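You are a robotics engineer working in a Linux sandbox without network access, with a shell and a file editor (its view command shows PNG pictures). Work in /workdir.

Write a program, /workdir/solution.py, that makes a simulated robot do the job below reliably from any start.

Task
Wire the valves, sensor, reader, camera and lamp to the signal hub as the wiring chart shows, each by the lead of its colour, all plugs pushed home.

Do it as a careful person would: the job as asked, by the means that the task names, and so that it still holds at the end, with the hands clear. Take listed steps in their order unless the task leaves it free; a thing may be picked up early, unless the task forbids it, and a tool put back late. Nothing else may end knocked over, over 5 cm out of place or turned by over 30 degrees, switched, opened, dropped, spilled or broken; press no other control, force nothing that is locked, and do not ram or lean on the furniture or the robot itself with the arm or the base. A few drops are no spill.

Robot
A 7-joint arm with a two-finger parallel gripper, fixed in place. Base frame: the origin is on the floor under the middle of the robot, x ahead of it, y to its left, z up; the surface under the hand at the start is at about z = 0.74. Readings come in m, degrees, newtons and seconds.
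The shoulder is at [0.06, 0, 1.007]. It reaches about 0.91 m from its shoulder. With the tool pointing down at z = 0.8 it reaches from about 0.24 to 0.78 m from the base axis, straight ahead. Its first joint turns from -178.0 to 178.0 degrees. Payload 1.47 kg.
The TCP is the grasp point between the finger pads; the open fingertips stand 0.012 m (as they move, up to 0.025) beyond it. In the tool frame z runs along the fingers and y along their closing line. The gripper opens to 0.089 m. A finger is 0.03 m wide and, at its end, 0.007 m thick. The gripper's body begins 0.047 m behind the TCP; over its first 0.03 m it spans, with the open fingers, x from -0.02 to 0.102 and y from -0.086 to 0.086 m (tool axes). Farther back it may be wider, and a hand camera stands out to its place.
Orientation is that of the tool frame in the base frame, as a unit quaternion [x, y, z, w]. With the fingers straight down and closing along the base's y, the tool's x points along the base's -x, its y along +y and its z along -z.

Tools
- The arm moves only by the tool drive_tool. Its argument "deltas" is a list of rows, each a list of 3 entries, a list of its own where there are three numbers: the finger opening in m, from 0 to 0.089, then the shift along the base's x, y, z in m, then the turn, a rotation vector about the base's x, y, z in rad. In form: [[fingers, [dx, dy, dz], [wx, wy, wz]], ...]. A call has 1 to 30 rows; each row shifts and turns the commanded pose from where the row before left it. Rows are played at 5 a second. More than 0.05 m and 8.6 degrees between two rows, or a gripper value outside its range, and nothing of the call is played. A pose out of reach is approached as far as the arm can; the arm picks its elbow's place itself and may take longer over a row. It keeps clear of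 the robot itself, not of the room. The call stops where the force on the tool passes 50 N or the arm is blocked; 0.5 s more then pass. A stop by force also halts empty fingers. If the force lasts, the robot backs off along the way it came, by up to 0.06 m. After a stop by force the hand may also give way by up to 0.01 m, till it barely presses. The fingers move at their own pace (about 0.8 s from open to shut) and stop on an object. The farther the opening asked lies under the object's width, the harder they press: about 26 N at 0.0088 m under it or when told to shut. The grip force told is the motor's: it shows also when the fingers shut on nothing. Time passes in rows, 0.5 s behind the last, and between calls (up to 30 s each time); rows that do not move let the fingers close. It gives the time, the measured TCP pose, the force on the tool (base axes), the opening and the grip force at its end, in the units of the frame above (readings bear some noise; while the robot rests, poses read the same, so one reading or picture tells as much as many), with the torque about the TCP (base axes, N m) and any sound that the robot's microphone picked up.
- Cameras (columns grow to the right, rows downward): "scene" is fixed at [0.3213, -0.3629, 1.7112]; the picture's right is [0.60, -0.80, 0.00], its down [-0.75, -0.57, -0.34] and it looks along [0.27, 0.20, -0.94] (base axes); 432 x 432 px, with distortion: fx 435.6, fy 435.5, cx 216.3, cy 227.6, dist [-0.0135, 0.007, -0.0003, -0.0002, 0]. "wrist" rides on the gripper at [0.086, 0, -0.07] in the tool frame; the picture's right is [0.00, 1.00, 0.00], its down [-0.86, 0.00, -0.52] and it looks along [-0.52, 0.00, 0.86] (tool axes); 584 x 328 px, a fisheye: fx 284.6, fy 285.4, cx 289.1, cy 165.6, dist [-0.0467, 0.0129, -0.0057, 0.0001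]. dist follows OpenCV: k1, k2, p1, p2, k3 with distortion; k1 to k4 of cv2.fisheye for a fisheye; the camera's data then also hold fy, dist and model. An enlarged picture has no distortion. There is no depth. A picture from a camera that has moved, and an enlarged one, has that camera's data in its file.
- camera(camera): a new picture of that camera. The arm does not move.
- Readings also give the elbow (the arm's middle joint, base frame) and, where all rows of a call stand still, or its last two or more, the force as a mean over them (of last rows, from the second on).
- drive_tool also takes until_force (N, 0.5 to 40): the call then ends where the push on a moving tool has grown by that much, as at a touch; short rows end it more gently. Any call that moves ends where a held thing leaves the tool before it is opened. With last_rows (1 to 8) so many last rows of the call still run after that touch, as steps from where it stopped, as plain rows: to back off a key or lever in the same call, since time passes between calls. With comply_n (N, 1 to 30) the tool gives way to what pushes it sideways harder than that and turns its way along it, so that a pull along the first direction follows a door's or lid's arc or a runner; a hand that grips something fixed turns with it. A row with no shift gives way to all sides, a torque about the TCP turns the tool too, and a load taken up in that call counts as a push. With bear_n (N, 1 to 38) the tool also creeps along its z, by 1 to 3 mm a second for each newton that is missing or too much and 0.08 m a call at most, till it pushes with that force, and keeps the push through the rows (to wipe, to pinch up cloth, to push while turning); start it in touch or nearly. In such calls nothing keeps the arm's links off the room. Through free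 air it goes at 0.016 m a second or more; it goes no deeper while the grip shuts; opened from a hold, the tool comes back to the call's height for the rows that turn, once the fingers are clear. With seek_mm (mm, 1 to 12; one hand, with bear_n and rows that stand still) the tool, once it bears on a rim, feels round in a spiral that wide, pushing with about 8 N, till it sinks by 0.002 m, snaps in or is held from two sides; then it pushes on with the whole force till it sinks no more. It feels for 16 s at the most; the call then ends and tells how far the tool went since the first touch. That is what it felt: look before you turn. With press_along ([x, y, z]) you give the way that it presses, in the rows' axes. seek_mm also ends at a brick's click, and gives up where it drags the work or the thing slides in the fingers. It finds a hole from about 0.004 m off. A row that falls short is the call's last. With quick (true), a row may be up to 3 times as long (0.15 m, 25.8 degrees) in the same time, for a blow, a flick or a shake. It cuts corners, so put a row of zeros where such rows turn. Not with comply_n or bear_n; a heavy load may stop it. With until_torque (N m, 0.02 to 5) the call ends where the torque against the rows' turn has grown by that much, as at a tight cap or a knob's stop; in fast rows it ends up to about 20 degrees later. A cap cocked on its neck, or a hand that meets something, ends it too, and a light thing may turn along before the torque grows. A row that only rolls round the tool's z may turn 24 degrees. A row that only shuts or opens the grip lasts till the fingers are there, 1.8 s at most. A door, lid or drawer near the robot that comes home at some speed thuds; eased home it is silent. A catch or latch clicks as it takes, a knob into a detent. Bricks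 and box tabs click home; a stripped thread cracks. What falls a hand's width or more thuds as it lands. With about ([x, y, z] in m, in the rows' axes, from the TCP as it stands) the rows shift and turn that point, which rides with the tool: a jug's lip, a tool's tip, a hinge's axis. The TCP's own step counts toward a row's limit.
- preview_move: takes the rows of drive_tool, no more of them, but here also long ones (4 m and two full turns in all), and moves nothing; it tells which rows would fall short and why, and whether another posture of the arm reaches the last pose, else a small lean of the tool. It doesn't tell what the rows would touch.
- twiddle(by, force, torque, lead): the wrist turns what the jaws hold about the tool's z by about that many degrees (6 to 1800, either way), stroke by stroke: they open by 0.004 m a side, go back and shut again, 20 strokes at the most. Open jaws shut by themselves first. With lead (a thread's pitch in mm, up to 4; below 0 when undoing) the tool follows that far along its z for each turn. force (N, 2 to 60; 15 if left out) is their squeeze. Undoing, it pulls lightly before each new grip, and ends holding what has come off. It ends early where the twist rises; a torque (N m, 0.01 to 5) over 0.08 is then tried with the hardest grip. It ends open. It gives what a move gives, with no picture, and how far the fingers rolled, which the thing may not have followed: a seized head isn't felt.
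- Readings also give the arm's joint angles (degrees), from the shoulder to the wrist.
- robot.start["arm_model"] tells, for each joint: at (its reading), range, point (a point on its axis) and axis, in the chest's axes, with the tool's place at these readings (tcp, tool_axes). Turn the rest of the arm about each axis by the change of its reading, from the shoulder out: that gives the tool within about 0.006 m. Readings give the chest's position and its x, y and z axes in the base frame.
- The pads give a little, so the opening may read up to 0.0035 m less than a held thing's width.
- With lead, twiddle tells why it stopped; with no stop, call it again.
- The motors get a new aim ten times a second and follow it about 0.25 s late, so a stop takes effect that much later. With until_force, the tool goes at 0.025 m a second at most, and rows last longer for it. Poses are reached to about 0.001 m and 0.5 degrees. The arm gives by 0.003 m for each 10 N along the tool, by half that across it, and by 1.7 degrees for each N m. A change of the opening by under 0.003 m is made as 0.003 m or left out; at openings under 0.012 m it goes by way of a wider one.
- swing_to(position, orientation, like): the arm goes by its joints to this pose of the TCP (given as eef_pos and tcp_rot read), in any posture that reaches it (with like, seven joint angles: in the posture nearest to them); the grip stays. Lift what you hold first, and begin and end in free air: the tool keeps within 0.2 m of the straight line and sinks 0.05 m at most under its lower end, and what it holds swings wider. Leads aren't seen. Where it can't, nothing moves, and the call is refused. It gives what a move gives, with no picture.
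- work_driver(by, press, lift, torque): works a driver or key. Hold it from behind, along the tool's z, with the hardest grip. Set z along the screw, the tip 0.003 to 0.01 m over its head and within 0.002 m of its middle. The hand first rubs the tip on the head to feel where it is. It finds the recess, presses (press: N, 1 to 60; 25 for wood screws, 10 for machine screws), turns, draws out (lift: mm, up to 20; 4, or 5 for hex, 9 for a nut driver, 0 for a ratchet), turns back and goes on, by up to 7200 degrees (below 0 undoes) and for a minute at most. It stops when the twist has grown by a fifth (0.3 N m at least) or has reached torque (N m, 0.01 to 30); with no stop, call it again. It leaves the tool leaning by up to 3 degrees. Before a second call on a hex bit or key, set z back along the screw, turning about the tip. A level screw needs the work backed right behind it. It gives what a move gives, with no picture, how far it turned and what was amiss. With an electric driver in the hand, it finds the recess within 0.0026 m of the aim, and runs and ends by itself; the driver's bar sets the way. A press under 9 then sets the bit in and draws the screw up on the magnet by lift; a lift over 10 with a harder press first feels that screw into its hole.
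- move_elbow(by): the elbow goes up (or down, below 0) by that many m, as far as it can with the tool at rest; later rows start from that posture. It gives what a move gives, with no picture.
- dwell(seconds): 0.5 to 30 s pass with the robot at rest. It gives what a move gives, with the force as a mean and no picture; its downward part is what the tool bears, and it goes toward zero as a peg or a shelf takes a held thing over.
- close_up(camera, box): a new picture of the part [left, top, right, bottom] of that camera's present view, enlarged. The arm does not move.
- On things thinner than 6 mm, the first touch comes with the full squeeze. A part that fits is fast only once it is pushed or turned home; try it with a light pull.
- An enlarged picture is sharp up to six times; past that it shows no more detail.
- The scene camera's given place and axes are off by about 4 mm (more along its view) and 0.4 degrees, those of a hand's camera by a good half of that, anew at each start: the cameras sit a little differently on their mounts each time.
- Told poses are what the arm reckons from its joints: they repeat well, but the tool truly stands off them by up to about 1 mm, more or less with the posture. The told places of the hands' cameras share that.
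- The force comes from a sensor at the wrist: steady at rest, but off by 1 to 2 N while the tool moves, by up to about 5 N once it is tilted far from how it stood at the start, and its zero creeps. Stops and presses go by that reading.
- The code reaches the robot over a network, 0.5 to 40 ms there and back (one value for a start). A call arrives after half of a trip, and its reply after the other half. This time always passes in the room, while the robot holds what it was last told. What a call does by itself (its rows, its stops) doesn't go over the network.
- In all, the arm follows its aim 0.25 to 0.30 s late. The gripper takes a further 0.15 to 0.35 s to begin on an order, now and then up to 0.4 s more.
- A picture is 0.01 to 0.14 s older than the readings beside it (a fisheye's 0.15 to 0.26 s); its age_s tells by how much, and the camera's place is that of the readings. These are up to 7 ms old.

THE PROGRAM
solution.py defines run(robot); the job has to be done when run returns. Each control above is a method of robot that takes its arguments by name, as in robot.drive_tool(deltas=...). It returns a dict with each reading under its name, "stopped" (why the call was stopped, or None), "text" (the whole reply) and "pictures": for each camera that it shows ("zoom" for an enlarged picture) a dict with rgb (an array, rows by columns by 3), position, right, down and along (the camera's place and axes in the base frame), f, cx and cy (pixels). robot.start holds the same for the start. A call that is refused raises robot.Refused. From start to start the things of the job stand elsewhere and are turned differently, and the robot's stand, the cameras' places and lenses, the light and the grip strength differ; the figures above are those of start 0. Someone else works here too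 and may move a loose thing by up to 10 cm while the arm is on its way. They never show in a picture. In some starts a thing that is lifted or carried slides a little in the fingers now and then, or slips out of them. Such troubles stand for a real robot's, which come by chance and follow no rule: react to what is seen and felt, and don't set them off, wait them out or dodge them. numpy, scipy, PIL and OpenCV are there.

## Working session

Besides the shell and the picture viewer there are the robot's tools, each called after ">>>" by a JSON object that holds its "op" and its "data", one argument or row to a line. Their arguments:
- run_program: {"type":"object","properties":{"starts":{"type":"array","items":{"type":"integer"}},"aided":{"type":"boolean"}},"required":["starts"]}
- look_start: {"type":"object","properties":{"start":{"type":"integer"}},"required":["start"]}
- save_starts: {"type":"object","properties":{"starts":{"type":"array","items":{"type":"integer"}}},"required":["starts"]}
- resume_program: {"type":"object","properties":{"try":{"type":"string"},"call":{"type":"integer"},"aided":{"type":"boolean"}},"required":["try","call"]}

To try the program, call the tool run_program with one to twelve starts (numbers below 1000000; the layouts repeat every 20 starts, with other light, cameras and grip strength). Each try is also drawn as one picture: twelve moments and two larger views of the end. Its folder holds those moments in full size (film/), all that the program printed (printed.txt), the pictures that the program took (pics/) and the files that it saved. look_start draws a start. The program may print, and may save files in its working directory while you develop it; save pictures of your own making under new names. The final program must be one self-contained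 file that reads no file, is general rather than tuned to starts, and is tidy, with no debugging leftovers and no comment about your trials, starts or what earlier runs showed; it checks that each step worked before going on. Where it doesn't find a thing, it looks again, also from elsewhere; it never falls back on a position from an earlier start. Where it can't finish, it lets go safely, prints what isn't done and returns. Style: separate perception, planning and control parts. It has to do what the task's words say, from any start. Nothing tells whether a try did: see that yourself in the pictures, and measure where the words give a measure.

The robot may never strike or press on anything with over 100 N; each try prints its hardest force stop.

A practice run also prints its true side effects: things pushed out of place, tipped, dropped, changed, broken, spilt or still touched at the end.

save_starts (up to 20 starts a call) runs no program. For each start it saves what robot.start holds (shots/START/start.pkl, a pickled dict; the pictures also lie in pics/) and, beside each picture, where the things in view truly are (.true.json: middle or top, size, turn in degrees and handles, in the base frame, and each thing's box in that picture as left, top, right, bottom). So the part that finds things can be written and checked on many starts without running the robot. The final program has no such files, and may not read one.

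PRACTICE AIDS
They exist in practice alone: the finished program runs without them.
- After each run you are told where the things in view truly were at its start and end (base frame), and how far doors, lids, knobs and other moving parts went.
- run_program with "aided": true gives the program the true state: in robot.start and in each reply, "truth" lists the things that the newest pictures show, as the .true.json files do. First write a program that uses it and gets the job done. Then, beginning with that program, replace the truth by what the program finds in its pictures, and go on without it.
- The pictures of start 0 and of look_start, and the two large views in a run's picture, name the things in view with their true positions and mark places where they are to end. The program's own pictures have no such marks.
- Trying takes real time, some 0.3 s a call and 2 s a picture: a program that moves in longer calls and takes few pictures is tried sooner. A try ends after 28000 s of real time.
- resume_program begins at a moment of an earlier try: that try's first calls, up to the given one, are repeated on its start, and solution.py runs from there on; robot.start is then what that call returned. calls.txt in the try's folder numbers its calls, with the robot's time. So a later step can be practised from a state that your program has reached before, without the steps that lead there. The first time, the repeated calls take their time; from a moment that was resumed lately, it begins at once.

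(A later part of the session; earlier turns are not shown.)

```bash
cd /workdir; ls -la . src dev; wc -l src/*.py; cat build.sh; cat src/00_head.py
```

```text
.:
total 116
drwxr-xr-x 10 agent agent  4096 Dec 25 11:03 .
drwxr-xr-x 22 root  root   4096 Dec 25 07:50 ..
-rwxr-xr-x  1 agent agent   245 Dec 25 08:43 build.sh
drwxr-xr-x  2 agent agent  4096 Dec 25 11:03 dev
drwxr-xr-x  2 agent agent  4096 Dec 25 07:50 pics
drwxr-xr-x 19 agent agent  4096 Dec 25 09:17 runs
drwxr-xr-x 22 agent agent  4096 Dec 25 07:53 shots
-rw-r--r--  1 agent agent 71705 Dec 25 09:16 solution.py
drwxr-xr-x  2 agent agent  4096 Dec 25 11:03 src
drwxr-xr-x  2 agent agent  4096 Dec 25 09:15 src_v1
drwxr-xr-x  2 agent agent  4096 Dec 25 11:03 src_v2
drwxr-xr-x  3 agent agent  4096 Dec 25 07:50 start0

dev:
total 21852
drwxr-xr-x  2 agent agent    4096 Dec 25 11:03 .
drwxr-xr-x 10 agent agent    4096 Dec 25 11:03 ..
-rw-r--r--  1 agent agent 1610514 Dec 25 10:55 a.png
-rw-r--r--  1 agent agent 2513124 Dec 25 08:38 b.png
-rw-r--r--  1 agent agent    2451 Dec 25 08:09 ba.py
-rw-r--r--  1 agent agent    3030 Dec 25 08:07 base.py
-rw-r--r--  1 agent agent    5249 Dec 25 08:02 fitplug.py
-rw-r--r--  1 agent agent    2737 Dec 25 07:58 geo.py
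-rw-r--r--  1 agent agent    2191 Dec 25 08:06 kin.py
-rw-r--r--  1 agent agent   39820 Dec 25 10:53 layouts.pkl
-rw-r--r--  1 agent agent    1512 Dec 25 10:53 layouts.py
-rw-r--r--  1 agent agent    1577 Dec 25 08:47 lib.py
-rwxr-xr-x  1 agent agent     285 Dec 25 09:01 log.sh
-rw-r--r--  1 agent agent     336 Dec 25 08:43 only_survey.py
-rw-r--r--  1 agent agent    4191 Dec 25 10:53 order.py
-rw-r--r--  1 agent agent    1404 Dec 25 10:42 over.py
-rwxr-xr-x  1 agent agent     399 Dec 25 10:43 part.sh
-rw-r--r--  1 agent agent     651 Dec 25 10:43 pics.py
-rw-r--r--  1 agent agent    2179 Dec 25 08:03 plugfit.pkl
-rw-r--r--  1 agent agent 3401147 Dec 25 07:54 sc0.png
-rw-r--r--  1 agent agent 3702875 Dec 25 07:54 sc1.png
-rw-r--r--  1 agent agent 3566645 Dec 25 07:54 sc2.png
-rw-r--r--  1 agent agent 3783225 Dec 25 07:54 sc3.png
-rw-r--r--  1 agent agent 3571186 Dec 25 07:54 sc4.png
-rw-r--r--  1 agent agent    2378 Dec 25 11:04 sim.py
-rw-r--r--  1 agent agent     346 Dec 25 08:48 sub.py
-rw-r--r--  1 agent agent     916 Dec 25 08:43 t1.py
-rw-r--r--  1 agent agent    1771 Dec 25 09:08 t10.py
-rw-r--r--  1 agent agent    1282 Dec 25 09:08 t11.py
-rw-r--r--  1 agent agent    1101 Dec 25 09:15 t12.py
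-rw-r--r--  1 agent agent    1727 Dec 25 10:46 t13.py
-rw-r--r--  1 agent agent    1214 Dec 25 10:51 t14.py
-rw-r--r--  1 agent agent    1182 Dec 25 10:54 t15.py
-rw-r--r--  1 agent agent     873 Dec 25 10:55 t16.py
-rw-r--r--  1 agent agent     864 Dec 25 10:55 t17.py
-rw-r--r--  1 agent agent     956 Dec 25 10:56 t18.py
-rw-r--r--  1 agent agent    1087 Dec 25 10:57 t19.py
-rw-r--r--  1 agent agent    1016 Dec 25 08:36 t2.py
-rw-r--r--  1 agent agent     906 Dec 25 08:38 t3.py
-rw-r--r--  1 agent agent     714 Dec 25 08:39 t4.py
-rw-r--r--  1 agent agent     631 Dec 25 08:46 t5.py
-rw-r--r--  1 agent agent     737 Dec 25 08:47 t6.py
-rw-r--r--  1 agent agent     658 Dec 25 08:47 t7.py
-rw-r--r--  1 agent agent     437 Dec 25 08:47 t8.py
-rw-r--r--  1 agent agent     470 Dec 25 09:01 t9.py
-rw-r--r--  1 agent agent    5353 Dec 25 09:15 tail.py
-rw-r--r--  1 agent agent     598 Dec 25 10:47 wide.py

src:
total 108
drwxr-xr-x  2 agent agent  4096 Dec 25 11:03 .
drwxr-xr-x 10 agent agent  4096 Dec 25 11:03 ..
-rw-r--r--  1 agent agent  5978 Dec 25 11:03 00_head.py
-rw-r--r--  1 agent agent  4314 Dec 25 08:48 10_view.py
-rw-r--r--  1 agent agent  6680 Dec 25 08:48 20_rail.py
-rw-r--r--  1 agent agent  5046 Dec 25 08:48 30_chart.py
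-rw-r--r--  1 agent agent 12489 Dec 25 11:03 40_plugs.py
-rw-r--r--  1 agent agent  9304 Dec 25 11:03 50_plan.py
-rw-r--r--  1 agent agent  8525 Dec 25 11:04 55_order.py
-rw-r--r--  1 agent agent  5234 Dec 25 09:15 60_hand.py
-rw-r--r--  1 agent agent 16926 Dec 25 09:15 70_job.py
  216 src/00_head.py
   93 src/10_view.py
  133 src/20_rail.py
   96 src/30_chart.py
  226 src/40_plugs.py
  192 src/50_plan.py
  158 src/55_order.py
  120 src/60_hand.py
  339 src/70_job.py
 1573 total
#!/bin/bash
cd /workdir; cat src/*.py > solution.py
if [ "$1" != final ]; then cat dev/tail.py >> solution.py; fi
if [ -n "$2" ]; then cat "$2" >> solution.py; fi
python -c "import ast;ast.parse(open('solution.py').read())" && wc -l solution.py
"""Wire the devices on the rail to the signal hub as the wiring chart shows.

Perception   finds the sockets, calibrates the hand camera on them, reads the chart and fits a
             model of a plug to its outline, on the table and between the fingers.
Planning     picks the order of the leads, a grip that is clear of everything, and the arm's posture.
Control      moves the hand, takes a plug and pushes it home by force.
The job at the end of the file ties the three together and checks each step.

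Lengths are in metres, angles in degrees. Poses are 4 x 4 matrices. A plug's frame lies in the middle
of its body's front face and a socket's frame in the middle of its mouth; both have x along the
way in and z up.
"""
import functools
import itertools
from dataclasses import dataclass, field

import cv2
import numpy as np
from scipy import ndimage
from scipy.optimize import least_squares, linear_sum_assignment
from scipy.spatial.transform import Rotation
from scipy.special import ndtr

# ======================================================================================
# The parts
# ======================================================================================

TABLE_GUESS = 0.74
SOCKET_HEIGHT = 0.040
HUB_PITCH = 0.040
HUB_PLACES = (2.5 - np.arange(6)) * HUB_PITCH
HOUSING_HEIGHT = 0.082

BODY_LENGTH = 0.032
BODY_HEIGHT = 0.015
BODY_ROUNDING = 0.003
BOOT_LENGTH = 0.011
BOOT_RADII = (0.00475, 0.00285)
PLUG_LENGTH = BODY_LENGTH + BOOT_LENGTH
CORD_RADIUS = 0.002
CORD_LEG = 0.17

FINGER_REACH = 0.0245
FINGER_HALF_WIDTH = 0.015
WIDE_OPEN = 0.089

HUES = {"red": 357.0, "yellow": 48.0, "green": 138.0, "blue": 221.0, "purple": 268.0}
COLOURS = (*HUES, "black")


@dataclass(frozen=True)
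class PlugKind:
    """A kind of plug: the mouth of its socket, the width of its body, the length of its tip."""
    mouth: tuple
    width: float
    tip: float
    keyed: bool


PLUG_KINDS = (
    PlugKind((0.0065, 0.0065), 0.015, 0.0095, False),
    PlugKind((0.0045, 0.0045), 0.015, 0.0140, False),
    PlugKind((0.0134, 0.0057), 0.019, 0.0090, True),
    PlugKind((0.0131, 0.0092), 0.019, 0.0130, True),
)


@dataclass(eq=False)
class Socket:
    """A socket, the gap that its plug showed when it had just gone home, and the trouble that it has given."""
    pose: np.ndarray
    kind: PlugKind
    name: str = "a socket"
    filled: bool = False
    home_gap: float = 0.0
    setbacks: int = 0
    tows: int = 0


@dataclass(eq=False)
class Lead:
    """A row of the chart. Its sockets are listed from left to right."""
    colour: str
    sockets: list
    last_seen: list = field(default_factory=list)

    @property
    def kind(self):
        return self.sockets[0].kind

    @property
    def open_sockets(self):
        return [socket for socket in self.sockets if not socket.filled]

    def note(self, found):
        """Keep the loose plugs that were just seen, each in place of the nearest that was seen before."""
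        def offset(old):
            return min((distance(old, new) for new in found), default=np.inf)

        others = sorted((old for old in self.last_seen if offset(old) > 0.02), key=offset, reverse=True)
        self.last_seen = (found + others)[:len(self.open_sockets)]

    def forget(self, plug):
        self.last_seen = sorted(self.last_seen, key=lambda old: distance(old, plug))[1:]


@dataclass(eq=False)
class Step:
    """A loose plug and the socket that it is meant for."""
    lead: Lead
    plug: np.ndarray
    socket: Socket


@dataclass
class Rail:
    """The row of housings. Its frame lies in their common front face, at the middle of the hub."""
    pose: np.ndarray
    hub: list
    devices: list

    @property
    def sockets(self):
        return self.hub + self.devices

    @property
    def table(self):
        return self.pose[2, 3] - SOCKET_HEIGHT

    @property
    def yaw(self):
        return yaw_of(self.pose)

    @property
    def ends(self):
        places = [self.along(socket.pose) for socket in self.sockets]
        return min(places) - 0.035, max(places) + 0.035

    def along(self, pose):
        """How far to the left of the hub's middle a pose lies."""
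        return (invert(self.pose) @ pose)[1, 3]


class Trouble(Exception):
    """A step did not work."""


# ======================================================================================
# Geometry
# ======================================================================================

def frame(position=(0.0, 0.0, 0.0), rotation=np.eye(3)):
    pose = np.eye(4)
    pose[:3, :3], pose[:3, 3] = rotation, position
    return pose


def shift(x=0.0, y=0.0, z=0.0):
    return frame((x, y, z))


def turn(axis, degrees):
    return frame(rotation=Rotation.from_euler(axis, degrees, degrees=True).as_matrix())


def nudge(vector):
    """The pose of a shift and a rotation vector in radians."""
    return frame(vector[:3], cv2.Rodrigues(np.array(vector[3:], float))[0])


def invert(pose):
    return frame(-pose[:3, :3].T @ pose[:3, 3], pose[:3, :3].T)


def apply(pose, points):
    return np.asarray(points, float) @ pose[:3, :3].T + pose[:3, 3]


def rotation_between(start, end):
    """The rotation vector, in base axes and radians, that turns one pose into the other."""
    return Rotation.from_matrix(end[:3, :3] @ start[:3, :3].T).as_rotvec()


def distance(a, b):
    return float(np.linalg.norm(a[:3, 3] - b[:3, 3]))


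def yaw_of(pose):
    return bearing(pose[:, 0])


def bearing(point):
    return float(np.degrees(np.arctan2(point[1], point[0])))


def level(position, yaw):
    return frame(position) @ turn("z", yaw)


def leaning(lean):
    """The tool in a level frame: fingers down, camera behind, the wrist leaning back."""
    return turn("y", 180.0 - lean)


def flattened(pose):
    return level(pose[:3, 3], yaw_of(pose))


def wrapped(degrees):
    return (degrees + 180) % 360 - 180


def grid(*axes):
    return np.stack(np.meshgrid(*axes, indexing="ij"), -1).reshape(-1, len(axes))
```

```bash
cd /workdir; cat src/10*.py src/20*.py src/30*.py
```

```text
# ======================================================================================
# Perception: pictures
# ======================================================================================

class View:
    """A picture and the camera that took it. mount_error corrects the camera's told pose."""

    def __init__(self, picture, mount_error=np.zeros(6), balance=np.ones(3)):
        self.rgb = picture["rgb"].astype(np.float32) * np.float32(balance)
        axes = np.array([picture["right"], picture["down"], picture["along"]], float).T
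        self.told = frame(picture["position"], Rotation.from_matrix(axes).as_matrix())
        self.pose = self.told @ nudge(mount_error)
        self.focal = np.array([picture["f"], picture.get("fy", picture["f"])], float)
        self.centre = np.array([picture["cx"], picture["cy"]], float)
        self.fisheye = np.array(picture["dist"], float) if picture.get("model") == "fisheye" else None
        self.size = np.array(self.rgb.shape[1::-1])

    def smooth(self):
        return blur(self.rgb, 1.0)

    def scale(self, pose):
        """Pixels to a metre at a place."""
        return self.focal[0] / distance(self.pose, pose)

    def project(self, points, pose=None):
        pose = self.pose if pose is None else pose
        local = (np.asarray(points, float) - pose[:3, 3]) @ pose[:3, :3]
        if self.fisheye is None:
            return local[..., :2] / np.maximum(local[..., 2:], 1e-6) * self.focal + self.centre
        radius = np.hypot(local[..., 0], local[..., 1]) + 1e-12
        angle = np.arctan2(radius, local[..., 2])
        bent = angle * np.polyval([*self.fisheye[::-1], 1.0], np.minimum(angle, 1.3) ** 2)
        return local[..., :2] * (bent / radius)[..., None] * self.focal + self.centre

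    def shows(self, pixels, margin=1.0):
        inside = ((pixels >= margin) & (pixels <= self.size - 1 - margin)).all(-1)
        if self.fisheye is not None:
            inside &= np.linalg.norm((pixels - self.centre) / self.focal, axis=-1) < 0.95
        return inside

    def detail(self, plane, half_width, half_height):
        """Pixels to a metre on a patch of the y-z plane of a pose; none unless all of it shows."""
        corners = [(0.0, y * half_width, z * half_height) for y, z in ((1, 1), (1, -1), (-1, -1), (-1, 1))]
        pixels = self.project(apply(plane, corners))
        area = cv2.contourArea(np.float32(pixels)) * self.shows(pixels).all()
        return np.sqrt(area / (4 * half_width * half_height))

    def resample(self, plane, columns, rows):
        """The picture as it would look on the y-z plane of a pose, and which of its pixels are seen."""
        y, z = np.meshgrid(columns, rows)
        pixels = self.project(apply(plane, np.stack([np.zeros_like(y), y, z], -1)))
        return sample(self.rgb, pixels), self.shows(pixels)


def sample(image, pixels):
    pixels = np.asarray(pixels, np.float32)
    return cv2.remap(image, pixels[..., 0], pixels[..., 1], cv2.INTER_LINEAR, borderMode=cv2.BORDER_REPLICATE)


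def blur(image, sigma):
    return cv2.GaussianBlur(image, (0, 0), sigma)


def disc(diameter):
    size = int(diameter) | 1
    return cv2.getStructuringElement(cv2.MORPH_ELLIPSE, (size, size))


def ramp(value, low, high):
    return np.clip((value - low) / (high - low), 0.0, 1.0).astype(np.float32)


def hue_likeness(rgb):
    """For each bright colour, how much each pixel looks like it, from 0 to 1."""
    hue, saturation, value = cv2.split(cv2.cvtColor(np.float32(rgb) / 255, cv2.COLOR_RGB2HSV))
    vivid = ramp(saturation * value / (value + 0.04), 0.24, 0.40)
    return {name: vivid * ramp(np.abs((hue - centre + 180) % 360 - 180), 28.0, 18.0)
            for name, centre in HUES.items()}


def colour_likeness(rgb, span):
    """hue_likeness plus black: dark against what lies within span pixels, and cooler than a shadow."""
    likeness = hue_likeness(rgb)
    grey = rgb.mean(-1)
    window = np.ones((int(span) | 1,) * 2, np.uint8)
    ground = cv2.morphologyEx(blur(grey, 1.0), cv2.MORPH_CLOSE, window)
    cool = (rgb[..., 2] - rgb[..., 0]) / (grey + 10)
    dark = ramp(grey / (ground + 1) - 1.2 * np.clip(cool, -0.1, 0.2), 0.62, 0.42)
    likeness["black"] = dark * (1 - np.max(list(likeness.values()), axis=0))
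    return likeness


# ======================================================================================
# Perception: the sockets and the camera's mount
# ======================================================================================

def spot_contrast(grey, reach_across, reach_up):
    """How much darker each pixel is than the darkest place on a ring around it (a logarithm)."""
    grey = np.log(grey + 8.0)
    ring = [np.roll(grey, (round(j * reach_up), round(i * reach_across)), (0, 1))
            for i, j in itertools.product((-1, -0.5, 0, 0.5, 1), repeat=2) if max(abs(i), abs(j)) == 1]
    return np.min(ring, axis=0) - grey


def find_hub(view):
    """The rough frame of the hub: an even row of dark spots at the height of the sockets."""
    step = 0.001
    across, ahead = np.arange(0.45, -0.45, -step), np.arange(0.6, 0.12, -step)
    heading = np.degrees(np.arctan2(view.pose[1, 2], view.pose[0, 2]))
    plane = level([*view.pose[:2, 3], TABLE_GUESS + SOCKET_HEIGHT], heading)
    rgb, seen = view.resample(plane @ turn("y", 90), across, ahead)
    contrast = spot_contrast(blur(rgb.mean(-1), 1.0), 11, 10) * seen
    contrast = np.clip(cv2.dilate(contrast, np.ones((3, 5), np.uint8)), -0.6, 0.6)
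    best_score, best = 0.22, None
    for yaw in np.arange(-15, 15.1, 1.0):
        offsets = apply(turn("z", yaw), np.outer(HUB_PLACES / step, [0, 1, 0]))
        spots = np.array([np.roll(contrast, (round(x), round(y)), (0, 1)) for x, y, _ in offsets])
        score = (spots.mean(0) + spots.min(0)) / 2
        if score.max() > best_score:
            row, column = ndimage.center_of_mass(largest_blob(score > 0.9 * score.max()))
            best_score, best = score.max(), plane @ level((ahead[0] - row * step, across[0] - column * step, 0), yaw)
    return best


def largest_blob(mask):
    labels, _ = ndimage.label(mask)
    return labels == 1 + np.argmax(np.bincount(labels.ravel())[1:])


def measure_mouth(view, guess, slack=0.004):
    """The pose and size of the dark mouth of a socket, in the plane of the guess, or None."""
    step = 0.00015
    across, up = np.arange(0.009 + slack, -0.009 - slack, -step), np.arange(0.0065 + slack, -0.0065 - slack, -step)
    rgb, seen = view.resample(guess, across, up)
    if not seen.all() or view.detail(guess, 0.005, 0.005) < 1000:
        return None
    grey = blur(rgb.mean(-1), 1.0)
    pale = np.percentile(grey[np.abs(up) < 0.007][:, np.abs(across) < 0.009], 85)
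    for share in (0.60, 0.68, 0.50):
        labels, _ = ndimage.label(grey < share * pale)
        rim = set(np.concatenate([labels[0], labels[-1], labels[:, 0], labels[:, -1]]))
        for index in np.argsort(-np.bincount(labels.ravel()))[:6]:
            if index == 0 or index in rim:
                continue
            blob = ndimage.binary_fill_holes(labels == index)
            rows, columns = np.nonzero(blob)
            size = np.array([np.ptp(columns) + 1, np.ptp(rows) + 1]) * step
            place = np.array([across[0] - columns.mean() * step, up[0] - rows.mean() * step])
            solid = blob.sum() * step ** 2 / size.prod() > 0.68
            if solid and (np.abs(place) < slack).all() and misfit(size, kind_of(size)) < 0.002:
                return guess @ shift(0.0, *place), size
    return None


def misfit(size, kind):
    return float(np.linalg.norm(np.subtract(size, kind.mouth)))


def kind_of(size):
    return min(PLUG_KINDS, key=lambda kind: misfit(size, kind))


def scan_face(view, face, span=0.22):
    """The mouths that a view shows along the line of sockets, as (pose, size)."""
    step = 0.0005
    middle = (invert(face) @ view.pose)[1, 3]
    across, up = np.arange(middle + span, middle - span, -step), np.arange(0.012, -0.012, -step)
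    rgb, seen = view.resample(face, across, up)
    contrast = spot_contrast(blur(rgb.mean(-1), 1.2), 20, 13) * seen
    score = contrast[np.abs(up) < 0.003].max(0)
    labels, count = ndimage.label(score > 0.25)
    places = ndimage.mean(across, labels, range(1, count + 1))
    mouths = [measure_mouth(view, face @ shift(y=place), 0.005) for place in places]
    return [mouth for mouth in mouths if mouth is not None]


def adjust_bundle(views, sightings, face, places):
    """The camera's mount error, the face's frame and the sockets' places along it that explain
    the sightings (view number, socket number, pixel) best. Each view's told pose may be a little off."""
    count = len(places)

    def unpack(values):
        ahead, up, yaw = values[6:9]
        moved = face @ nudge([ahead, 0, up, 0, 0, yaw])
        return values[:6], moved, values[9:9 + count], values[9 + count:].reshape(-1, 6)

    def residuals(values):
        mount, moved, along, slips = unpack(values)
        points = apply(moved, np.outer(along, [0, 1, 0]))
        pixels = [view.project(points, view.told @ nudge(mount + slip)) for view, slip in zip(views, slips)]
        misses = [(pixels[i][j] - pixel) / 0.2 for i, j, pixel in sightings]
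        return np.concatenate([*misses, (slips / np.repeat([0.0003, 0.0006], 3)).ravel(),
                               mount / np.repeat([0.004, 0.008], 3), (along - places) / 0.05])

    start = np.concatenate([np.zeros(9), places, np.zeros(6 * len(views))])
    result = least_squares(residuals, start, x_scale=0.001, loss="soft_l1", f_scale=2.0, max_nfev=40)
    return unpack(result.x)[:3]


def calibrate(views, face, places):
    """Measure the mouths near their places in all views, and correct the views, the face and the places.
    Gives the mount error, the face, the places and the kinds of the sockets."""
    for slack in (0.008, 0.003):
        sightings, sizes = [], [[] for _ in places]
        for (i, view), (j, place) in itertools.product(enumerate(views), enumerate(places)):
            mouth = measure_mouth(view, face @ shift(y=place), slack)
            if mouth is not None:
                sightings.append((i, j, view.project(mouth[0][:3, 3])))
                sizes[j].append((view.detail(mouth[0], 0.005, 0.005), tuple(mouth[1])))
        if len({i for i, _, _ in sightings}) < 4:
            raise Trouble("too few pictures show the sockets")
        mount, face, places = adjust_bundle(views, sightings, face, np.array(places))
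        for view in views:
            view.pose = view.told @ nudge(mount)
    kinds = [kind_of(max(seen)[1]) if seen else None for seen in sizes]
    return mount, face, places, kinds


def white_balance(view, face):
    """Gains that make the pale band around the hub's sockets neutral."""
    rgb, _ = view.resample(face, np.arange(-2, 3) * HUB_PITCH, np.linspace(-0.005, 0.005, 9))
    band = np.median(rgb.reshape(-1, 3), axis=0)
    return band.mean() / band


# ======================================================================================
# Perception: the chart
# ======================================================================================

CHART_STEP = 0.0006
CHART_LEAN = 20.0
LABEL_STEP = 0.0004


def read_chart(view, rail):
    """The chart's rows as (colour, pictures of the words on the left, picture of the number on the right)."""
    plane = rail.pose @ shift(0.09, 0.0, 0.04) @ turn("y", CHART_LEAN)
    rgb, seen = view.resample(plane, np.arange(0.23, -0.23, -CHART_STEP), np.arange(0.28, -0.04, -CHART_STEP))
    paper = cv2.morphologyEx(blur(rgb.mean(-1), 1.0), cv2.MORPH_CLOSE, np.ones((41, 41), np.uint8))
    ink = np.clip(1 - rgb.min(-1) / (paper + 1), 0, 1) * seen
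    labels, _ = ndimage.label(ink > 0.42)
    marks = [(columns.start, columns.stop, rows.start, rows.stop) for rows, columns in ndimage.find_objects(labels)]
    solid = cv2.morphologyEx(np.uint8(labels > 0), cv2.MORPH_OPEN, disc(0.008 / CHART_STEP))
    hues = hue_likeness(rgb)
    rows = []
    for left, right, top, bottom in sorted(marks, key=lambda mark: mark[2]):
        blocks, count = ndimage.label(solid[top:bottom, left:right])
        if count != 2 or not 0.08 < (right - left) * CHART_STEP < 0.22 or (bottom - top) * CHART_STEP > 0.035:
            continue
        shares = {name: hues[name][top:bottom, left:right][blocks > 0].mean() for name in HUES}
        colour = max(shares, key=shares.get) if max(shares.values()) > 0.4 else "black"
        middle = top + np.nonzero(blocks)[0].mean()
        letters = [mark for mark in marks
                   if mark[2] < middle < mark[3] and 0.007 < (mark[3] - mark[2]) * CHART_STEP < 0.028]
        device = words_beside(letters, left, -1)
        hub = words_beside(letters, right, 1)
        if device and len(hub) == 2:
            rows.append((colour, [cut_out(ink, word) for word in device], cut_out(ink, hub[-1])))
    return rows


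def words_beside(letters, edge, direction):
    """The boxes of the words that run on from a column, to the left (-1) or to the right (1)."""
    near, far = (0, 1) if direction > 0 else (1, 0)
    words = []
    for letter in sorted(letters, key=lambda mark: direction * mark[near]):
        gap, height = direction * (letter[near] - edge), letter[3] - letter[2]
        if direction * (letter[far] - edge) <= 0:
            continue
        if words and gap > 1.2 * height:
            break
        if not words or gap > 0.36 * height:
            words.append([])
        words[-1].append(letter)
        edge = letter[far]
    return [(min(m[0] for m in word), max(m[1] for m in word), min(m[2] for m in word), max(m[3] for m in word))
            for word in words]


def cut_out(ink, box, margin=2):
    return ink[max(box[2] - margin, 0):box[3] + margin, max(box[0] - margin, 0):box[1] + margin]


def label_above(views, socket):
    """The lettering above a socket, from the view that shows it best."""
    view = max(views, key=lambda view: view.detail(socket.pose @ shift(z=0.024), 0.045, 0.017))
    rgb, _ = view.resample(socket.pose, np.arange(0.056, -0.056, -LABEL_STEP), np.arange(0.041, 0.007, -LABEL_STEP))
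    return rgb.mean(-1)


def word_match(word, label, reach):
    """How well a word of the chart shows in a label, at most reach from its middle, light or dark."""
    best = 0.0
    for height, squeeze in itertools.product(np.arange(0.008, 0.0145, 0.0008), np.arange(0.76, 1.3, 0.04)):
        rows = round(height / LABEL_STEP)
        columns = round(rows * squeeze * word.shape[1] / word.shape[0])
        if columns < label.shape[1]:
            pattern = cv2.resize(word, (columns, rows), interpolation=cv2.INTER_AREA)
            match = np.abs(cv2.matchTemplate(label, pattern, cv2.TM_CCOEFF_NORMED))
            offsets = np.abs(np.arange(match.shape[1]) - (match.shape[1] - 1) / 2) * LABEL_STEP
            best = max(best, match[:, offsets <= reach].max())
    return best


def match_chart(rows, rail, views):
    """The leads: each row's words and number are looked up in the lettering above the sockets."""
    labels = {socket: label_above(views, socket) for socket in rail.sockets}
    names = np.array([[np.mean([word_match(word, labels[socket], 0.026) for word in words])
                       for socket in rail.devices] for _, words, _ in rows])
    numbers = np.array([[word_match(number, labels[socket], 0.005) for socket in rail.hub] for _, _, number in rows])
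    (_, devices), (_, ports) = (linear_sum_assignment(match, maximize=True) for match in (names, numbers))
    leads = []
    for i, (colour, _, _) in enumerate(rows):
        device, port = rail.devices[devices[i]], rail.hub[ports[i]]
        if min(names[i, devices[i]], numbers[i, ports[i]]) < 0.45 or device.kind != port.kind:
            raise Trouble(f"the chart's {colour} row matches no pair of sockets")
        device.name = f"the {colour} lead's device"
        leads.append(Lead(colour, sorted([device, port], key=lambda socket: -rail.along(socket.pose))))
    return leads
```

```bash
cd /workdir; cat src/40*.py src/50*.py
```

```text
# ======================================================================================
# Perception: the plugs
# ======================================================================================

MAP_STEP = 0.001
FINGERS_RISE = 0.11
SHADED_RIM = 0.0001


def freedom(shifts, turns):
    """How far a plug may be from a guess, along and about its own axes, as the columns of a matrix."""
    return np.diag([*shifts, *np.radians(turns)])


ON_TABLE = freedom((0.004, 0.004, 0.0), (0.0, 0.0, 10.0))
ON_CORDS = freedom((0.004, 0.004, 0.004), (4.0, 6.0, 10.0))
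IN_SOCKET = freedom((0.004, 0.001, 0.0005), (1.0, 3.0, 3.0))


@functools.cache
def plug_parts(width):
    """A plug's body, boot and first bit of cord, each as points whose convex hull it is."""
    a, b = grid(*[np.linspace(0, np.pi / 2, 6)] * 2).T
    corner = BODY_ROUNDING * np.stack([np.cos(a) * np.cos(b), np.cos(a) * np.sin(b), np.sin(a)], -1)
    core = np.array([BODY_LENGTH, width, BODY_HEIGHT]) / 2 - BODY_ROUNDING - SHADED_RIM
    body = (grid(*[(-1, 1)] * 3)[:, None] * (core + corner)).reshape(-1, 3) - [BODY_LENGTH / 2, 0, 0]
    angles = np.linspace(0, 2 * np.pi, 24, endpoint=False)

    def ring(back, radius):
        return np.stack([np.full_like(angles, -back), radius * np.cos(angles), radius * np.sin(angles)], -1)

    boot = np.vstack([ring(BODY_LENGTH, BOOT_RADII[0]), ring(PLUG_LENGTH, BOOT_RADII[1])])
    return body, boot, np.vstack([ring(PLUG_LENGTH, CORD_RADIUS), ring(PLUG_LENGTH + 0.008, CORD_RADIUS)])


class TableMap:
    """A view laid flat on the table, at the height of a lying plug's axis, and the colours in it."""

    def __init__(self, view, rail):
        self.view, self.rail = view, rail
        self.plane = rail.pose @ shift(z=BODY_HEIGHT / 2 - SOCKET_HEIGHT)
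        self.camera = (invert(self.plane) @ view.pose)[:3, 3]
        self.corner = np.array([self.camera[1] + 0.35, 0.08])
        across, ahead = (self.corner[i] - np.arange(0, size, MAP_STEP) for i, size in enumerate((0.7, 0.52)))
        y, x = np.meshgrid(across, ahead)
        pixels = view.project(apply(self.plane, np.stack([x, y, np.zeros_like(x)], -1)))
        low, high = rail.ends
        housings = (x > -0.007) & (y > low - 0.03) & (y < high + 0.03)
        rise = (pixels[..., 1] - view.centre[1]) / view.focal[1]
        self.seen = np.float32(view.shows(pixels) & ~housings & (rise < FINGERS_RISE))
        rgb = sample(view.rgb, pixels)
        table = np.median(rgb[self.seen > 0], axis=0) + 1
        self.rgb = rgb * (table.mean() / table)
        self.likeness = {name: like * self.seen for name, like in colour_likeness(self.rgb, 0.06 / MAP_STEP).items()}

    def cords(self):
        """The likenesses, but with black only in thin lines, which shadows do not make."""
        grey = self.rgb.mean(-1)
        thin = ramp(grey / (cv2.morphologyEx(grey, cv2.MORPH_CLOSE, disc(9)) + 1), 0.72, 0.55)
        return {**self.likeness, "black": cv2.morphologyEx(thin * self.likeness["black"], cv2.MORPH_OPEN, disc(3))}

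    def cells(self, points):
        """Where in the map points show, as (column, row)."""
        local = apply(invert(self.plane), points)
        flat = self.camera + (local - self.camera) * self.camera[2] / (self.camera[2] - local[..., 2:])
        return (self.corner - flat[..., [1, 0]]) / MAP_STEP

    def pose_at(self, cell, yaw):
        y, x = self.corner - np.asarray(cell) * MAP_STEP
        return self.plane @ level((x, y, 0.0), yaw)

    def pattern(self, cell, yaw, width, radius=42):
        """Weights for a plug with its body's middle at a cell: positive on it, negative around it."""
        pose = self.pose_at(cell, yaw) @ shift(BODY_LENGTH / 2)
        body, boot, cord = masks = np.zeros((3, 2 * radius + 1, 2 * radius + 1), np.uint8)
        for mask, part in zip(masks, plug_parts(width)):
            corners = np.int32(16 * (self.cells(apply(pose, part)) - cell + radius))
            cv2.fillConvexPoly(mask, cv2.convexHull(corners), 1, shift=4)
        whole = body | boot | cord
        inside = cv2.erode(whole, disc(3)) * (1.0 + 2.0 * (1 - body))
        around = cv2.dilate(body | boot, disc(11)) & ~cv2.dilate(whole, disc(3))
        return np.float32(inside / inside.sum() - around / around.sum())

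    def find_plugs(self, colour, width):
        """The loose plugs of a colour as (score, pose), the clearest first. Other cords may lie over them."""
        crossing = cv2.dilate(np.max([self.cords[other] for other in COLOURS if other != colour], axis=0), disc(3))
        like = self.likeness[colour]
        like = np.maximum(like, crossing * cv2.morphologyEx(like, cv2.MORPH_CLOSE, disc(9)))
        labels, _ = ndimage.label(cv2.morphologyEx(np.uint8(like > 0.4), cv2.MORPH_OPEN, disc(9)))
        padded = np.pad(like, 60)
        found = []
        for rows, columns in ndimage.find_objects(labels):
            if max(rows.stop - rows.start, columns.stop - columns.start) > 110:
                continue
            middle = np.array([columns.start + columns.stop, rows.start + rows.stop]) // 2
            patch = padded[rows.start + 8:rows.stop + 112, columns.start + 8:columns.stop + 112]
            yaws = np.arange(-180, 180, 6)
            scores = np.array([cv2.matchTemplate(patch, self.pattern(middle, yaw, width), cv2.TM_CCORR) for yaw in yaws])
            best = scores.max(0)
            for row, column in np.argwhere((best == cv2.dilate(best, disc(11))) & (best > 0.45)):
                cell = (columns.start - 10 + column, rows.start - 10 + row)
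                found.append((best[row, column], self.pose_at(cell, yaws[scores[:, row, column].argmax()])))
        plugs = []
        for score, pose in sorted(found, key=lambda entry: -entry[0]):
            if all(distance(pose, other) > 0.013 for _, other in plugs):
                plugs.append((score, pose))
        return [(score, pose @ shift(BODY_LENGTH / 2)) for score, pose in plugs]


def outline(view, pose, width):
    """Points of the plug, in its own frame, that lie on its outline in a view, and the normals there."""
    parts = plug_parts(width)
    flats = [np.float32(view.project(apply(pose, part))) for part in parts]
    hulls = [cv2.convexHull(flat, returnPoints=False)[:, 0] for flat in flats]
    spacing = 0.0007 * view.scale(pose)
    points, normals = [], []
    for i in (0, 1):
        ring = np.append(hulls[i], hulls[i][0])
        lengths = np.append(0, np.cumsum(np.linalg.norm(np.diff(flats[i][ring], axis=0), axis=1)))
        marks = np.arange(0, lengths[-1], spacing)
        spots, pixels = (np.stack([np.interp(marks, lengths, axis) for axis in data[ring].T], -1)
                         for data in (parts[i], flats[i]))
        tangents = np.roll(pixels, -1, 0) - np.roll(pixels, 1, 0)
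        clear = [all(cv2.pointPolygonTest(flats[j][hulls[j]], tuple(pixel), True) < -spacing
                     for j in range(3) if j != i) for pixel in pixels]
        points.append(spots[clear])
        normals.append((tangents[:, ::-1] * [1, -1] / np.linalg.norm(tangents, axis=1)[:, None])[clear])
    return np.vstack(points), np.vstack(normals)


def find_edges(view, colour, pixels, normals, reach):
    """Along each normal, the strongest edge within reach pixels at which the colour ends, and its strength."""
    steps = np.arange(-np.ceil(reach) - 3, np.ceil(reach) + 3.1, 0.5)
    profiles = sample(view.smooth, pixels[:, None] + normals[:, None] * steps[:, None])
    slope = np.gradient(np.sqrt(profiles), axis=1)[:, 6:-6]
    size = np.linalg.norm(slope, axis=2)
    brighter = slope.sum(2) > 0
    if colour in HUES:
        like = hue_likeness(profiles)[colour]
        inside, outside = like[:, :-12], like[:, 12:]
        strength = size * np.maximum(inside - outside, np.where(brighter, 0.05, 0.6 * inside))
    else:
        strength = size * np.where(brighter, 1.0, 0.5)
    best = np.clip(strength.argmax(1), 1, size.shape[1] - 2)
    before, peak, after = (size[np.arange(len(best)), best + i] for i in (-1, 0, 1))
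    between = np.clip((after - before) / np.maximum(4 * peak - 2 * (before + after), 1e-6), -1, 1)
    offsets = steps[6:-6][best] + 0.5 * between
    return pixels + normals * offsets[:, None], strength.max(1) * view.shows(pixels)


def fit_plug(views, guess, lead, leeway, start=np.zeros(6)):
    """The plug's pose that fits its outline in the views, and the share of the outline that is borne out.
    leeway is a freedom; start is where in it the search begins."""
    change = np.array(start, float)
    for reach in (0.003, 0.002, 0.0012, 0.0008, 0.0005, 0.0005):
        pose = guess @ nudge(leeway @ change)
        slopes, misses, trust = [], [], []
        for view in views:
            points, normals = outline(view, pose, lead.kind.width)
            scale = view.scale(pose)
            pixels = view.project(apply(pose, points))
            edges, strength = find_edges(view, lead.colour, pixels, normals, max(reach * scale, 1.5))
            moved = [view.project(apply(guess @ nudge(leeway @ (change + 0.01 * axis)), points)) for axis in np.eye(6)]
            slopes.append((((moved - pixels) * normals).sum(-1) / (0.01 * scale)).T)
            misses.append(((edges - pixels) * normals).sum(-1) / scale)
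            trust.append(ramp(strength, 0.03, 0.2))
        slopes, misses, trust = map(np.concatenate, (slopes, misses, trust))
        step = np.zeros(6)
        for _ in range(6):
            tolerance = 0.3 * reach
            weights = trust / (1 + ((misses - slopes @ step) / tolerance) ** 2) / (3 * tolerance) ** 2
            normal = slopes.T @ (slopes * weights[:, None]) + np.eye(6)
            step = np.linalg.solve(normal, slopes.T @ (weights * misses) - change)
        change += step
    return guess @ nudge(leeway @ change), float(np.mean(trust * (np.abs(misses - slopes @ step) < 0.0003)))


def best_fit(fits):
    """The fit that is borne out best; the first is the likeliest, and is given up only for a clearly better one."""
    best = max(fits, key=lambda fit: fit[1])
    return best if best[1] > 1.15 * fits[0][1] else fits[0]


def fit_lying_plug(views, guess, lead, table):
    """fit_plug for a loose plug: flat on the table, unless the views agree that it lies on something.
    The guess is flat and comes from the first view."""
    plug, share = fit_plug(views, guess, lead, ON_CORDS)
    if share < 0.5:
        ray = views[0].pose[:3, 3] - guess[:3, 3]
        raised = [frame(ray * rise / ray[2]) @ guess for rise in (0.005, 0.010, 0.016, 0.024, 0.032, 0.040)]
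        plug, share = best_fit([(plug, share), *(fit_plug(views, pose, lead, ON_CORDS) for pose in raised)])
    ends = apply(plug, [(0.0, 0.0, 0.0), (-BODY_LENGTH, 0.0, 0.0)])[:, 2] - BODY_HEIGHT / 2 - table
    if ends.max() > 0.0032:
        return plug, share
    return fit_plug(views[-1:], level((*plug[:2, 3], table + BODY_HEIGHT / 2), yaw_of(plug)), lead, ON_TABLE)


def fit_held_plug(view, guess, lead, touched):
    """fit_plug for a plug that may have slid or tipped between the fingers. One picture hardly tells how far
    away it is, so that stays as guessed; after its tip has touched a housing, its place lengthwise stays instead."""
    sight = invert(guess)[:3] @ view.pose[:, 3] + [BODY_LENGTH / 2, 0.0, 0.0]
    slant = 0.0 if touched else np.degrees(np.arctan2(sight[2], -sight[0]))
    leeway = freedom((0.0006, 0.001, 0.003), (0.3, 4.0, 0.3))
    leeway[:3] = turn("y", slant)[:3, :3] @ leeway[:3]
    leeway[2, 4] = -0.02 * leeway[4, 4]
    starts = [(0, 0, slip, 0, tip, 0) for slip, tip in itertools.product((0, -1, 1, -2, 2), (0, -3, 3))]
    return best_fit([fit_plug([view], guess, lead, leeway, start) for start in starts])


def fit_seated_plug(views, mouth, lead):
    """fit_plug for a plug in a socket, which may stand out of it."""
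    fits = [fit_plug(views, mouth, lead, IN_SOCKET, (-out, 0, 0, 0, 0, 0)) for out in (0.0, 0.75, 1.5, 2.25)]
    return max(fits, key=lambda fit: fit[1])


def clutter_at(maps, points, colours, unseen=0.0):
    """How surely something lies or hangs at each point: all maps that show it must show the same colour."""
    readings = []
    for table_map in maps:
        cells = table_map.cells(points)[None]
        likeness = np.array([sample(table_map.cords[colour], cells)[0] for colour in colours])
        readings.append(np.where(sample(table_map.seen, cells)[0] > 0.99, likeness, np.nan))
    return np.nan_to_num(np.fmin.reduce(readings), nan=unseen).max(0)


# ======================================================================================
# Planning: postures and grips
# ======================================================================================

ELBOW_RIGHT = (-85, 65, 85, 120, -80, 55, -130)
ELBOW_LEFT = (85, 65, -85, 120, 80, 55, 130)
TWIST_LIMIT = 27.0
OVER_TABLE = 0.0018
OVER_CORDS = 0.0048
BEST_LEAN = 17.0
BODY_GRIPS = (0.0195, 0.025, 0.030, 0.035)
TOW_GRIPS = (0.004, 0.012, 0.020, 0.028, 0.037, 0.049, 0.055)
GAPS = (0.006, 0.0035, 0.0018)
RELEASE_GAP = 0.008


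@dataclass
class Grip:
    """The tool's pose around a plug, the opening to come down with, the thickness that the fingers
    should shut on, and how bad the choice is."""
    tool: np.ndarray
    opening: float
    thickness: float
    cost: float


def block(low, high, step):
    return grid(*[np.linspace(a, b, int(np.ceil((b - a) / step)) + 1) for a, b in zip(low, high)])


@functools.cache
def gripper_points(opening):
    """Points that fill the gripper, in the tool's frame."""
    inner = opening / 2
    half = np.vstack([
        block((-FINGER_HALF_WIDTH, inner, 0.016), (FINGER_HALF_WIDTH, inner + 0.007, FINGER_REACH), 0.005),
        block((-FINGER_HALF_WIDTH, inner, -0.015), (FINGER_HALF_WIDTH, inner + 0.012, 0.016), 0.007),
        block((-0.012, inner, -0.030), (0.012, inner + 0.026, -0.015), 0.013),
        block((-0.020, 0.0, -0.047), (0.020, 0.065, -0.030), 0.02),
        block((-0.028, 0.0, -0.120), (0.028, 0.050, -0.047), 0.028),
        block((-0.058, 0.0, -0.120), (-0.030, 0.018, -0.080), 0.02),
        block((0.070, 0.0, -0.100), (0.107, 0.045, -0.067), 0.04)])
    return np.vstack([half, half * [1, -1, 1]])


def plug_boxes(pose, width):
    """A plug as obstacles, each a frame with a low and a high corner."""
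    half, boot = BODY_HEIGHT / 2, BOOT_RADII[0] - 0.001
    return [(pose, (-BODY_LENGTH, -width / 2, -half), (0.0, width / 2, half)),
            (pose, (-PLUG_LENGTH, -boot, -boot), (-BODY_LENGTH, boot, boot))]


def rail_boxes(rail, but=None):
    """The housings, what may stand on the devices, the chart behind them and the plugs that are in."""
    floor = rail.pose @ shift(z=-SOCKET_HEIGHT)
    low, high = rail.ends
    boxes = [(floor, (0.0, low - 0.02, 0.0), (0.2, high + 0.02, HOUSING_HEIGHT)),
             (floor, (0.065, low, 0.0), (0.3, high, 0.2))]
    boxes += [(socket.pose, (0.008, -0.035, 0.0), (0.1, 0.035, 0.125)) for socket in rail.devices]
    for socket in rail.sockets:
        if socket.filled and socket is not but:
            boxes += plug_boxes(socket.pose, socket.kind.width)
    return boxes


def least_distance(points, boxes):
    """How near points come to the obstacles, below zero where they are inside one."""
    least, middle = np.inf, frame(points.mean(0))
    for pose, low, high in boxes:
        if distance(pose, middle) < 0.15 + np.linalg.norm(np.subtract(high, low)):
            local = apply(invert(pose), points)
            least = min(least, np.maximum(low - local, local - high).max(1).min())
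    return least


def clearance(tool, opening, boxes):
    return least_distance(apply(tool, gripper_points(round(opening, 4))), boxes)


def least_lean(point):
    """The lean that the arm needs to get the tool out to a place."""
    return float(np.interp(np.hypot(point[0], point[1]), (0.75, 0.84), (0.0, 20.0)))


def in_reach(tool):
    outward = np.degrees(np.arcsin(tool[:2, 2] @ tool[:2, 3] / np.linalg.norm(tool[:2, 3])))
    return np.linalg.norm(tool[:2, 3]) < 0.755 + 0.0045 * outward


def room_to_turn(posture, tools):
    """How many degrees the last joint has to spare at the worst of these poses."""
    twists = [wrapped(bearing(tool[:3, 3]) - yaw_of(tool @ turn("z", 90)) + 90) for tool in tools]
    return TWIST_LIMIT + (min(twists) if posture is ELBOW_RIGHT else -max(twists))


def choose_posture(tools, present):
    """The side for the elbow that leaves the last joint room for all these poses."""
    if present is not None and room_to_turn(present, tools) > 5:
        return present
    return max((ELBOW_RIGHT, ELBOW_LEFT), key=lambda posture: room_to_turn(posture, tools))


def tool_around(plug, floor, back, lean, side=0.0):
    """The tool with its fingertips on both sides of a plug, their middle this far back from its front,
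    their lowest corner no lower than floor."""
    underside = apply(plug, [-min(back, BODY_LENGTH), 0, 0])[2] - BODY_HEIGHT / 2
    height = max(floor, underside + 0.0005) + FINGER_HALF_WIDTH * np.sin(np.radians(lean)) - plug[2, 3]
    return flattened(plug) @ shift(-back, side, height) @ leaning(lean) @ shift(z=-FINGER_REACH)


def contact_share(tool, plug):
    """How much of the flat of the plug's side the pads cover."""
    flat = BODY_HEIGHT / 2 - BODY_ROUNDING
    side = block((BODY_ROUNDING - BODY_LENGTH, 0, -flat), (-BODY_ROUNDING, 0, flat), 0.001)
    local = apply(invert(tool) @ plug, side)
    return float(np.mean((np.abs(local[:, 0]) < FINGER_HALF_WIDTH) & (local[:, 2] < FINGER_REACH - 0.001)))


def thickness_at(back, width):
    """What the fingers shut on when their middle is this far back from a plug's front."""
    on_boot = back - FINGER_HALF_WIDTH - BODY_LENGTH
    return width if on_boot < 0 else 2 * float(np.interp(on_boot, (0, BOOT_LENGTH), BOOT_RADII))


class Surroundings:
    """A loose plug and what is around it: solid things as boxes, cords as clutter in the maps."""

    def __init__(self, plug, lead, rail, boxes, maps):
        self.plug, self.lead, self.rail, self.boxes = plug, lead, rail, boxes
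        self.axes = np.arange(-0.085, 0.025, 0.002), np.arange(-0.032, 0.0321, 0.001), np.arange(0.002, 0.045, 0.002)
        ground = level((*plug[:2, 3], rail.table), yaw_of(plug))
        points = grid(*self.axes)
        others = [colour for colour in COLOURS if colour != lead.colour]
        rows = points.reshape(len(self.axes[0]), -1, 3)
        own, foreign = (np.concatenate([clutter_at(maps, apply(ground, row), colours) for row in rows])
                        for colours in ([lead.colour], others))
        beside = np.abs(points[:, 1]) > np.where(points[:, 0] > -BODY_LENGTH - 0.004, lead.kind.width / 2, 0.005) + 0.003
        clutter = np.maximum(own * beside, foreign)
        self.points, self.clutter = points[clutter > 0.1], clutter[clutter > 0.1]

    def cords(self, back, lean, right, left):
        """How much cord lies on the table, and how much hangs above it, where the fingers come down
        between right and left of the plug's axis; each from 0 to 1."""
        x, y, z = self.points.T
        swept = (np.abs(x + back + z * np.tan(np.radians(lean))) < FINGER_HALF_WIDTH + 0.002) & (y > -right) & (y < left)
        return (min(self.clutter[swept & (z < 0.003)].sum() / 12, 1.0),
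                min(self.clutter[swept & (z > 0.013)].sum() / 40, 1.0))

    def grips(self, back, lean):
        """The ways to come down around the plug at one place and lean."""
        thickness = thickness_at(back, self.lead.kind.width)
        for left, right, height in itertools.product(GAPS, GAPS, (OVER_TABLE, OVER_CORDS)):
            tool = tool_around(self.plug, self.rail.table + height, back, lean, (left - right) / 2)
            opening = thickness + left + right
            room = clearance(tool, opening, self.boxes)
            if room > 0.0 and in_reach(tool):
                lying, hanging = self.cords(back, lean, *(thickness / 2 + gap + 0.007 for gap in (right, left)))
                cost = (0.0005 / min(left, right, room + 0.0005) + 0.0001 / max(left, right) + 1.5 * hanging
                        + (0.8 * lying if height == OVER_TABLE else 0.1 * lying))
                yield Grip(tool, opening, thickness, cost)


def plan_grip(around, socket):
    """The best grip by which a plug can be taken and pushed into a socket, or None."""
    plug, fixed, grips = around.plug, rail_boxes(around.rail, but=socket), []
    for back, lean in itertools.product(BODY_GRIPS, (5, 10, 15, 20, 25)):
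        tool = tool_around(plug, around.rail.table + OVER_TABLE, back, lean)
        seated = socket.pose @ invert(plug) @ tool
        if (not in_reach(seated) or room_to_turn(choose_posture([tool, seated], None), [tool, seated]) < 0
                or clearance(seated, around.lead.kind.width + RELEASE_GAP, fixed) < 0.002):
            continue
        for grip in around.grips(back, lean):
            share = contact_share(grip.tool, plug)
            grip.cost += 0.7 * max(0.55 - share, 0.0) + 0.015 * abs(lean - BEST_LEAN)
            if share > 0.15:
                grips.append(grip)
    return min(grips, key=lambda grip: grip.cost, default=None)


def plan_tow(around):
    """The best grip for dragging a plug out into the open, by its body or its boot, or None."""
    grips = []
    for back, lean in itertools.product(TOW_GRIPS, (0, 7, 14)):
        for grip in around.grips(back, lean):
            on_boot = grip.thickness < around.lead.kind.width
            corner = apply(grip.tool, (-FINGER_HALF_WIDTH, 0.0, FINGER_REACH))[2] - around.plug[2, 3]
            grip.cost += 0.15 + 60 * max(corner + 0.002, 0.0) if on_boot else 0.0
            if on_boot or contact_share(grip.tool, around.plug) > 0.12:
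                grips.append(grip)
    return min(grips, key=lambda grip: grip.cost, default=None)
```

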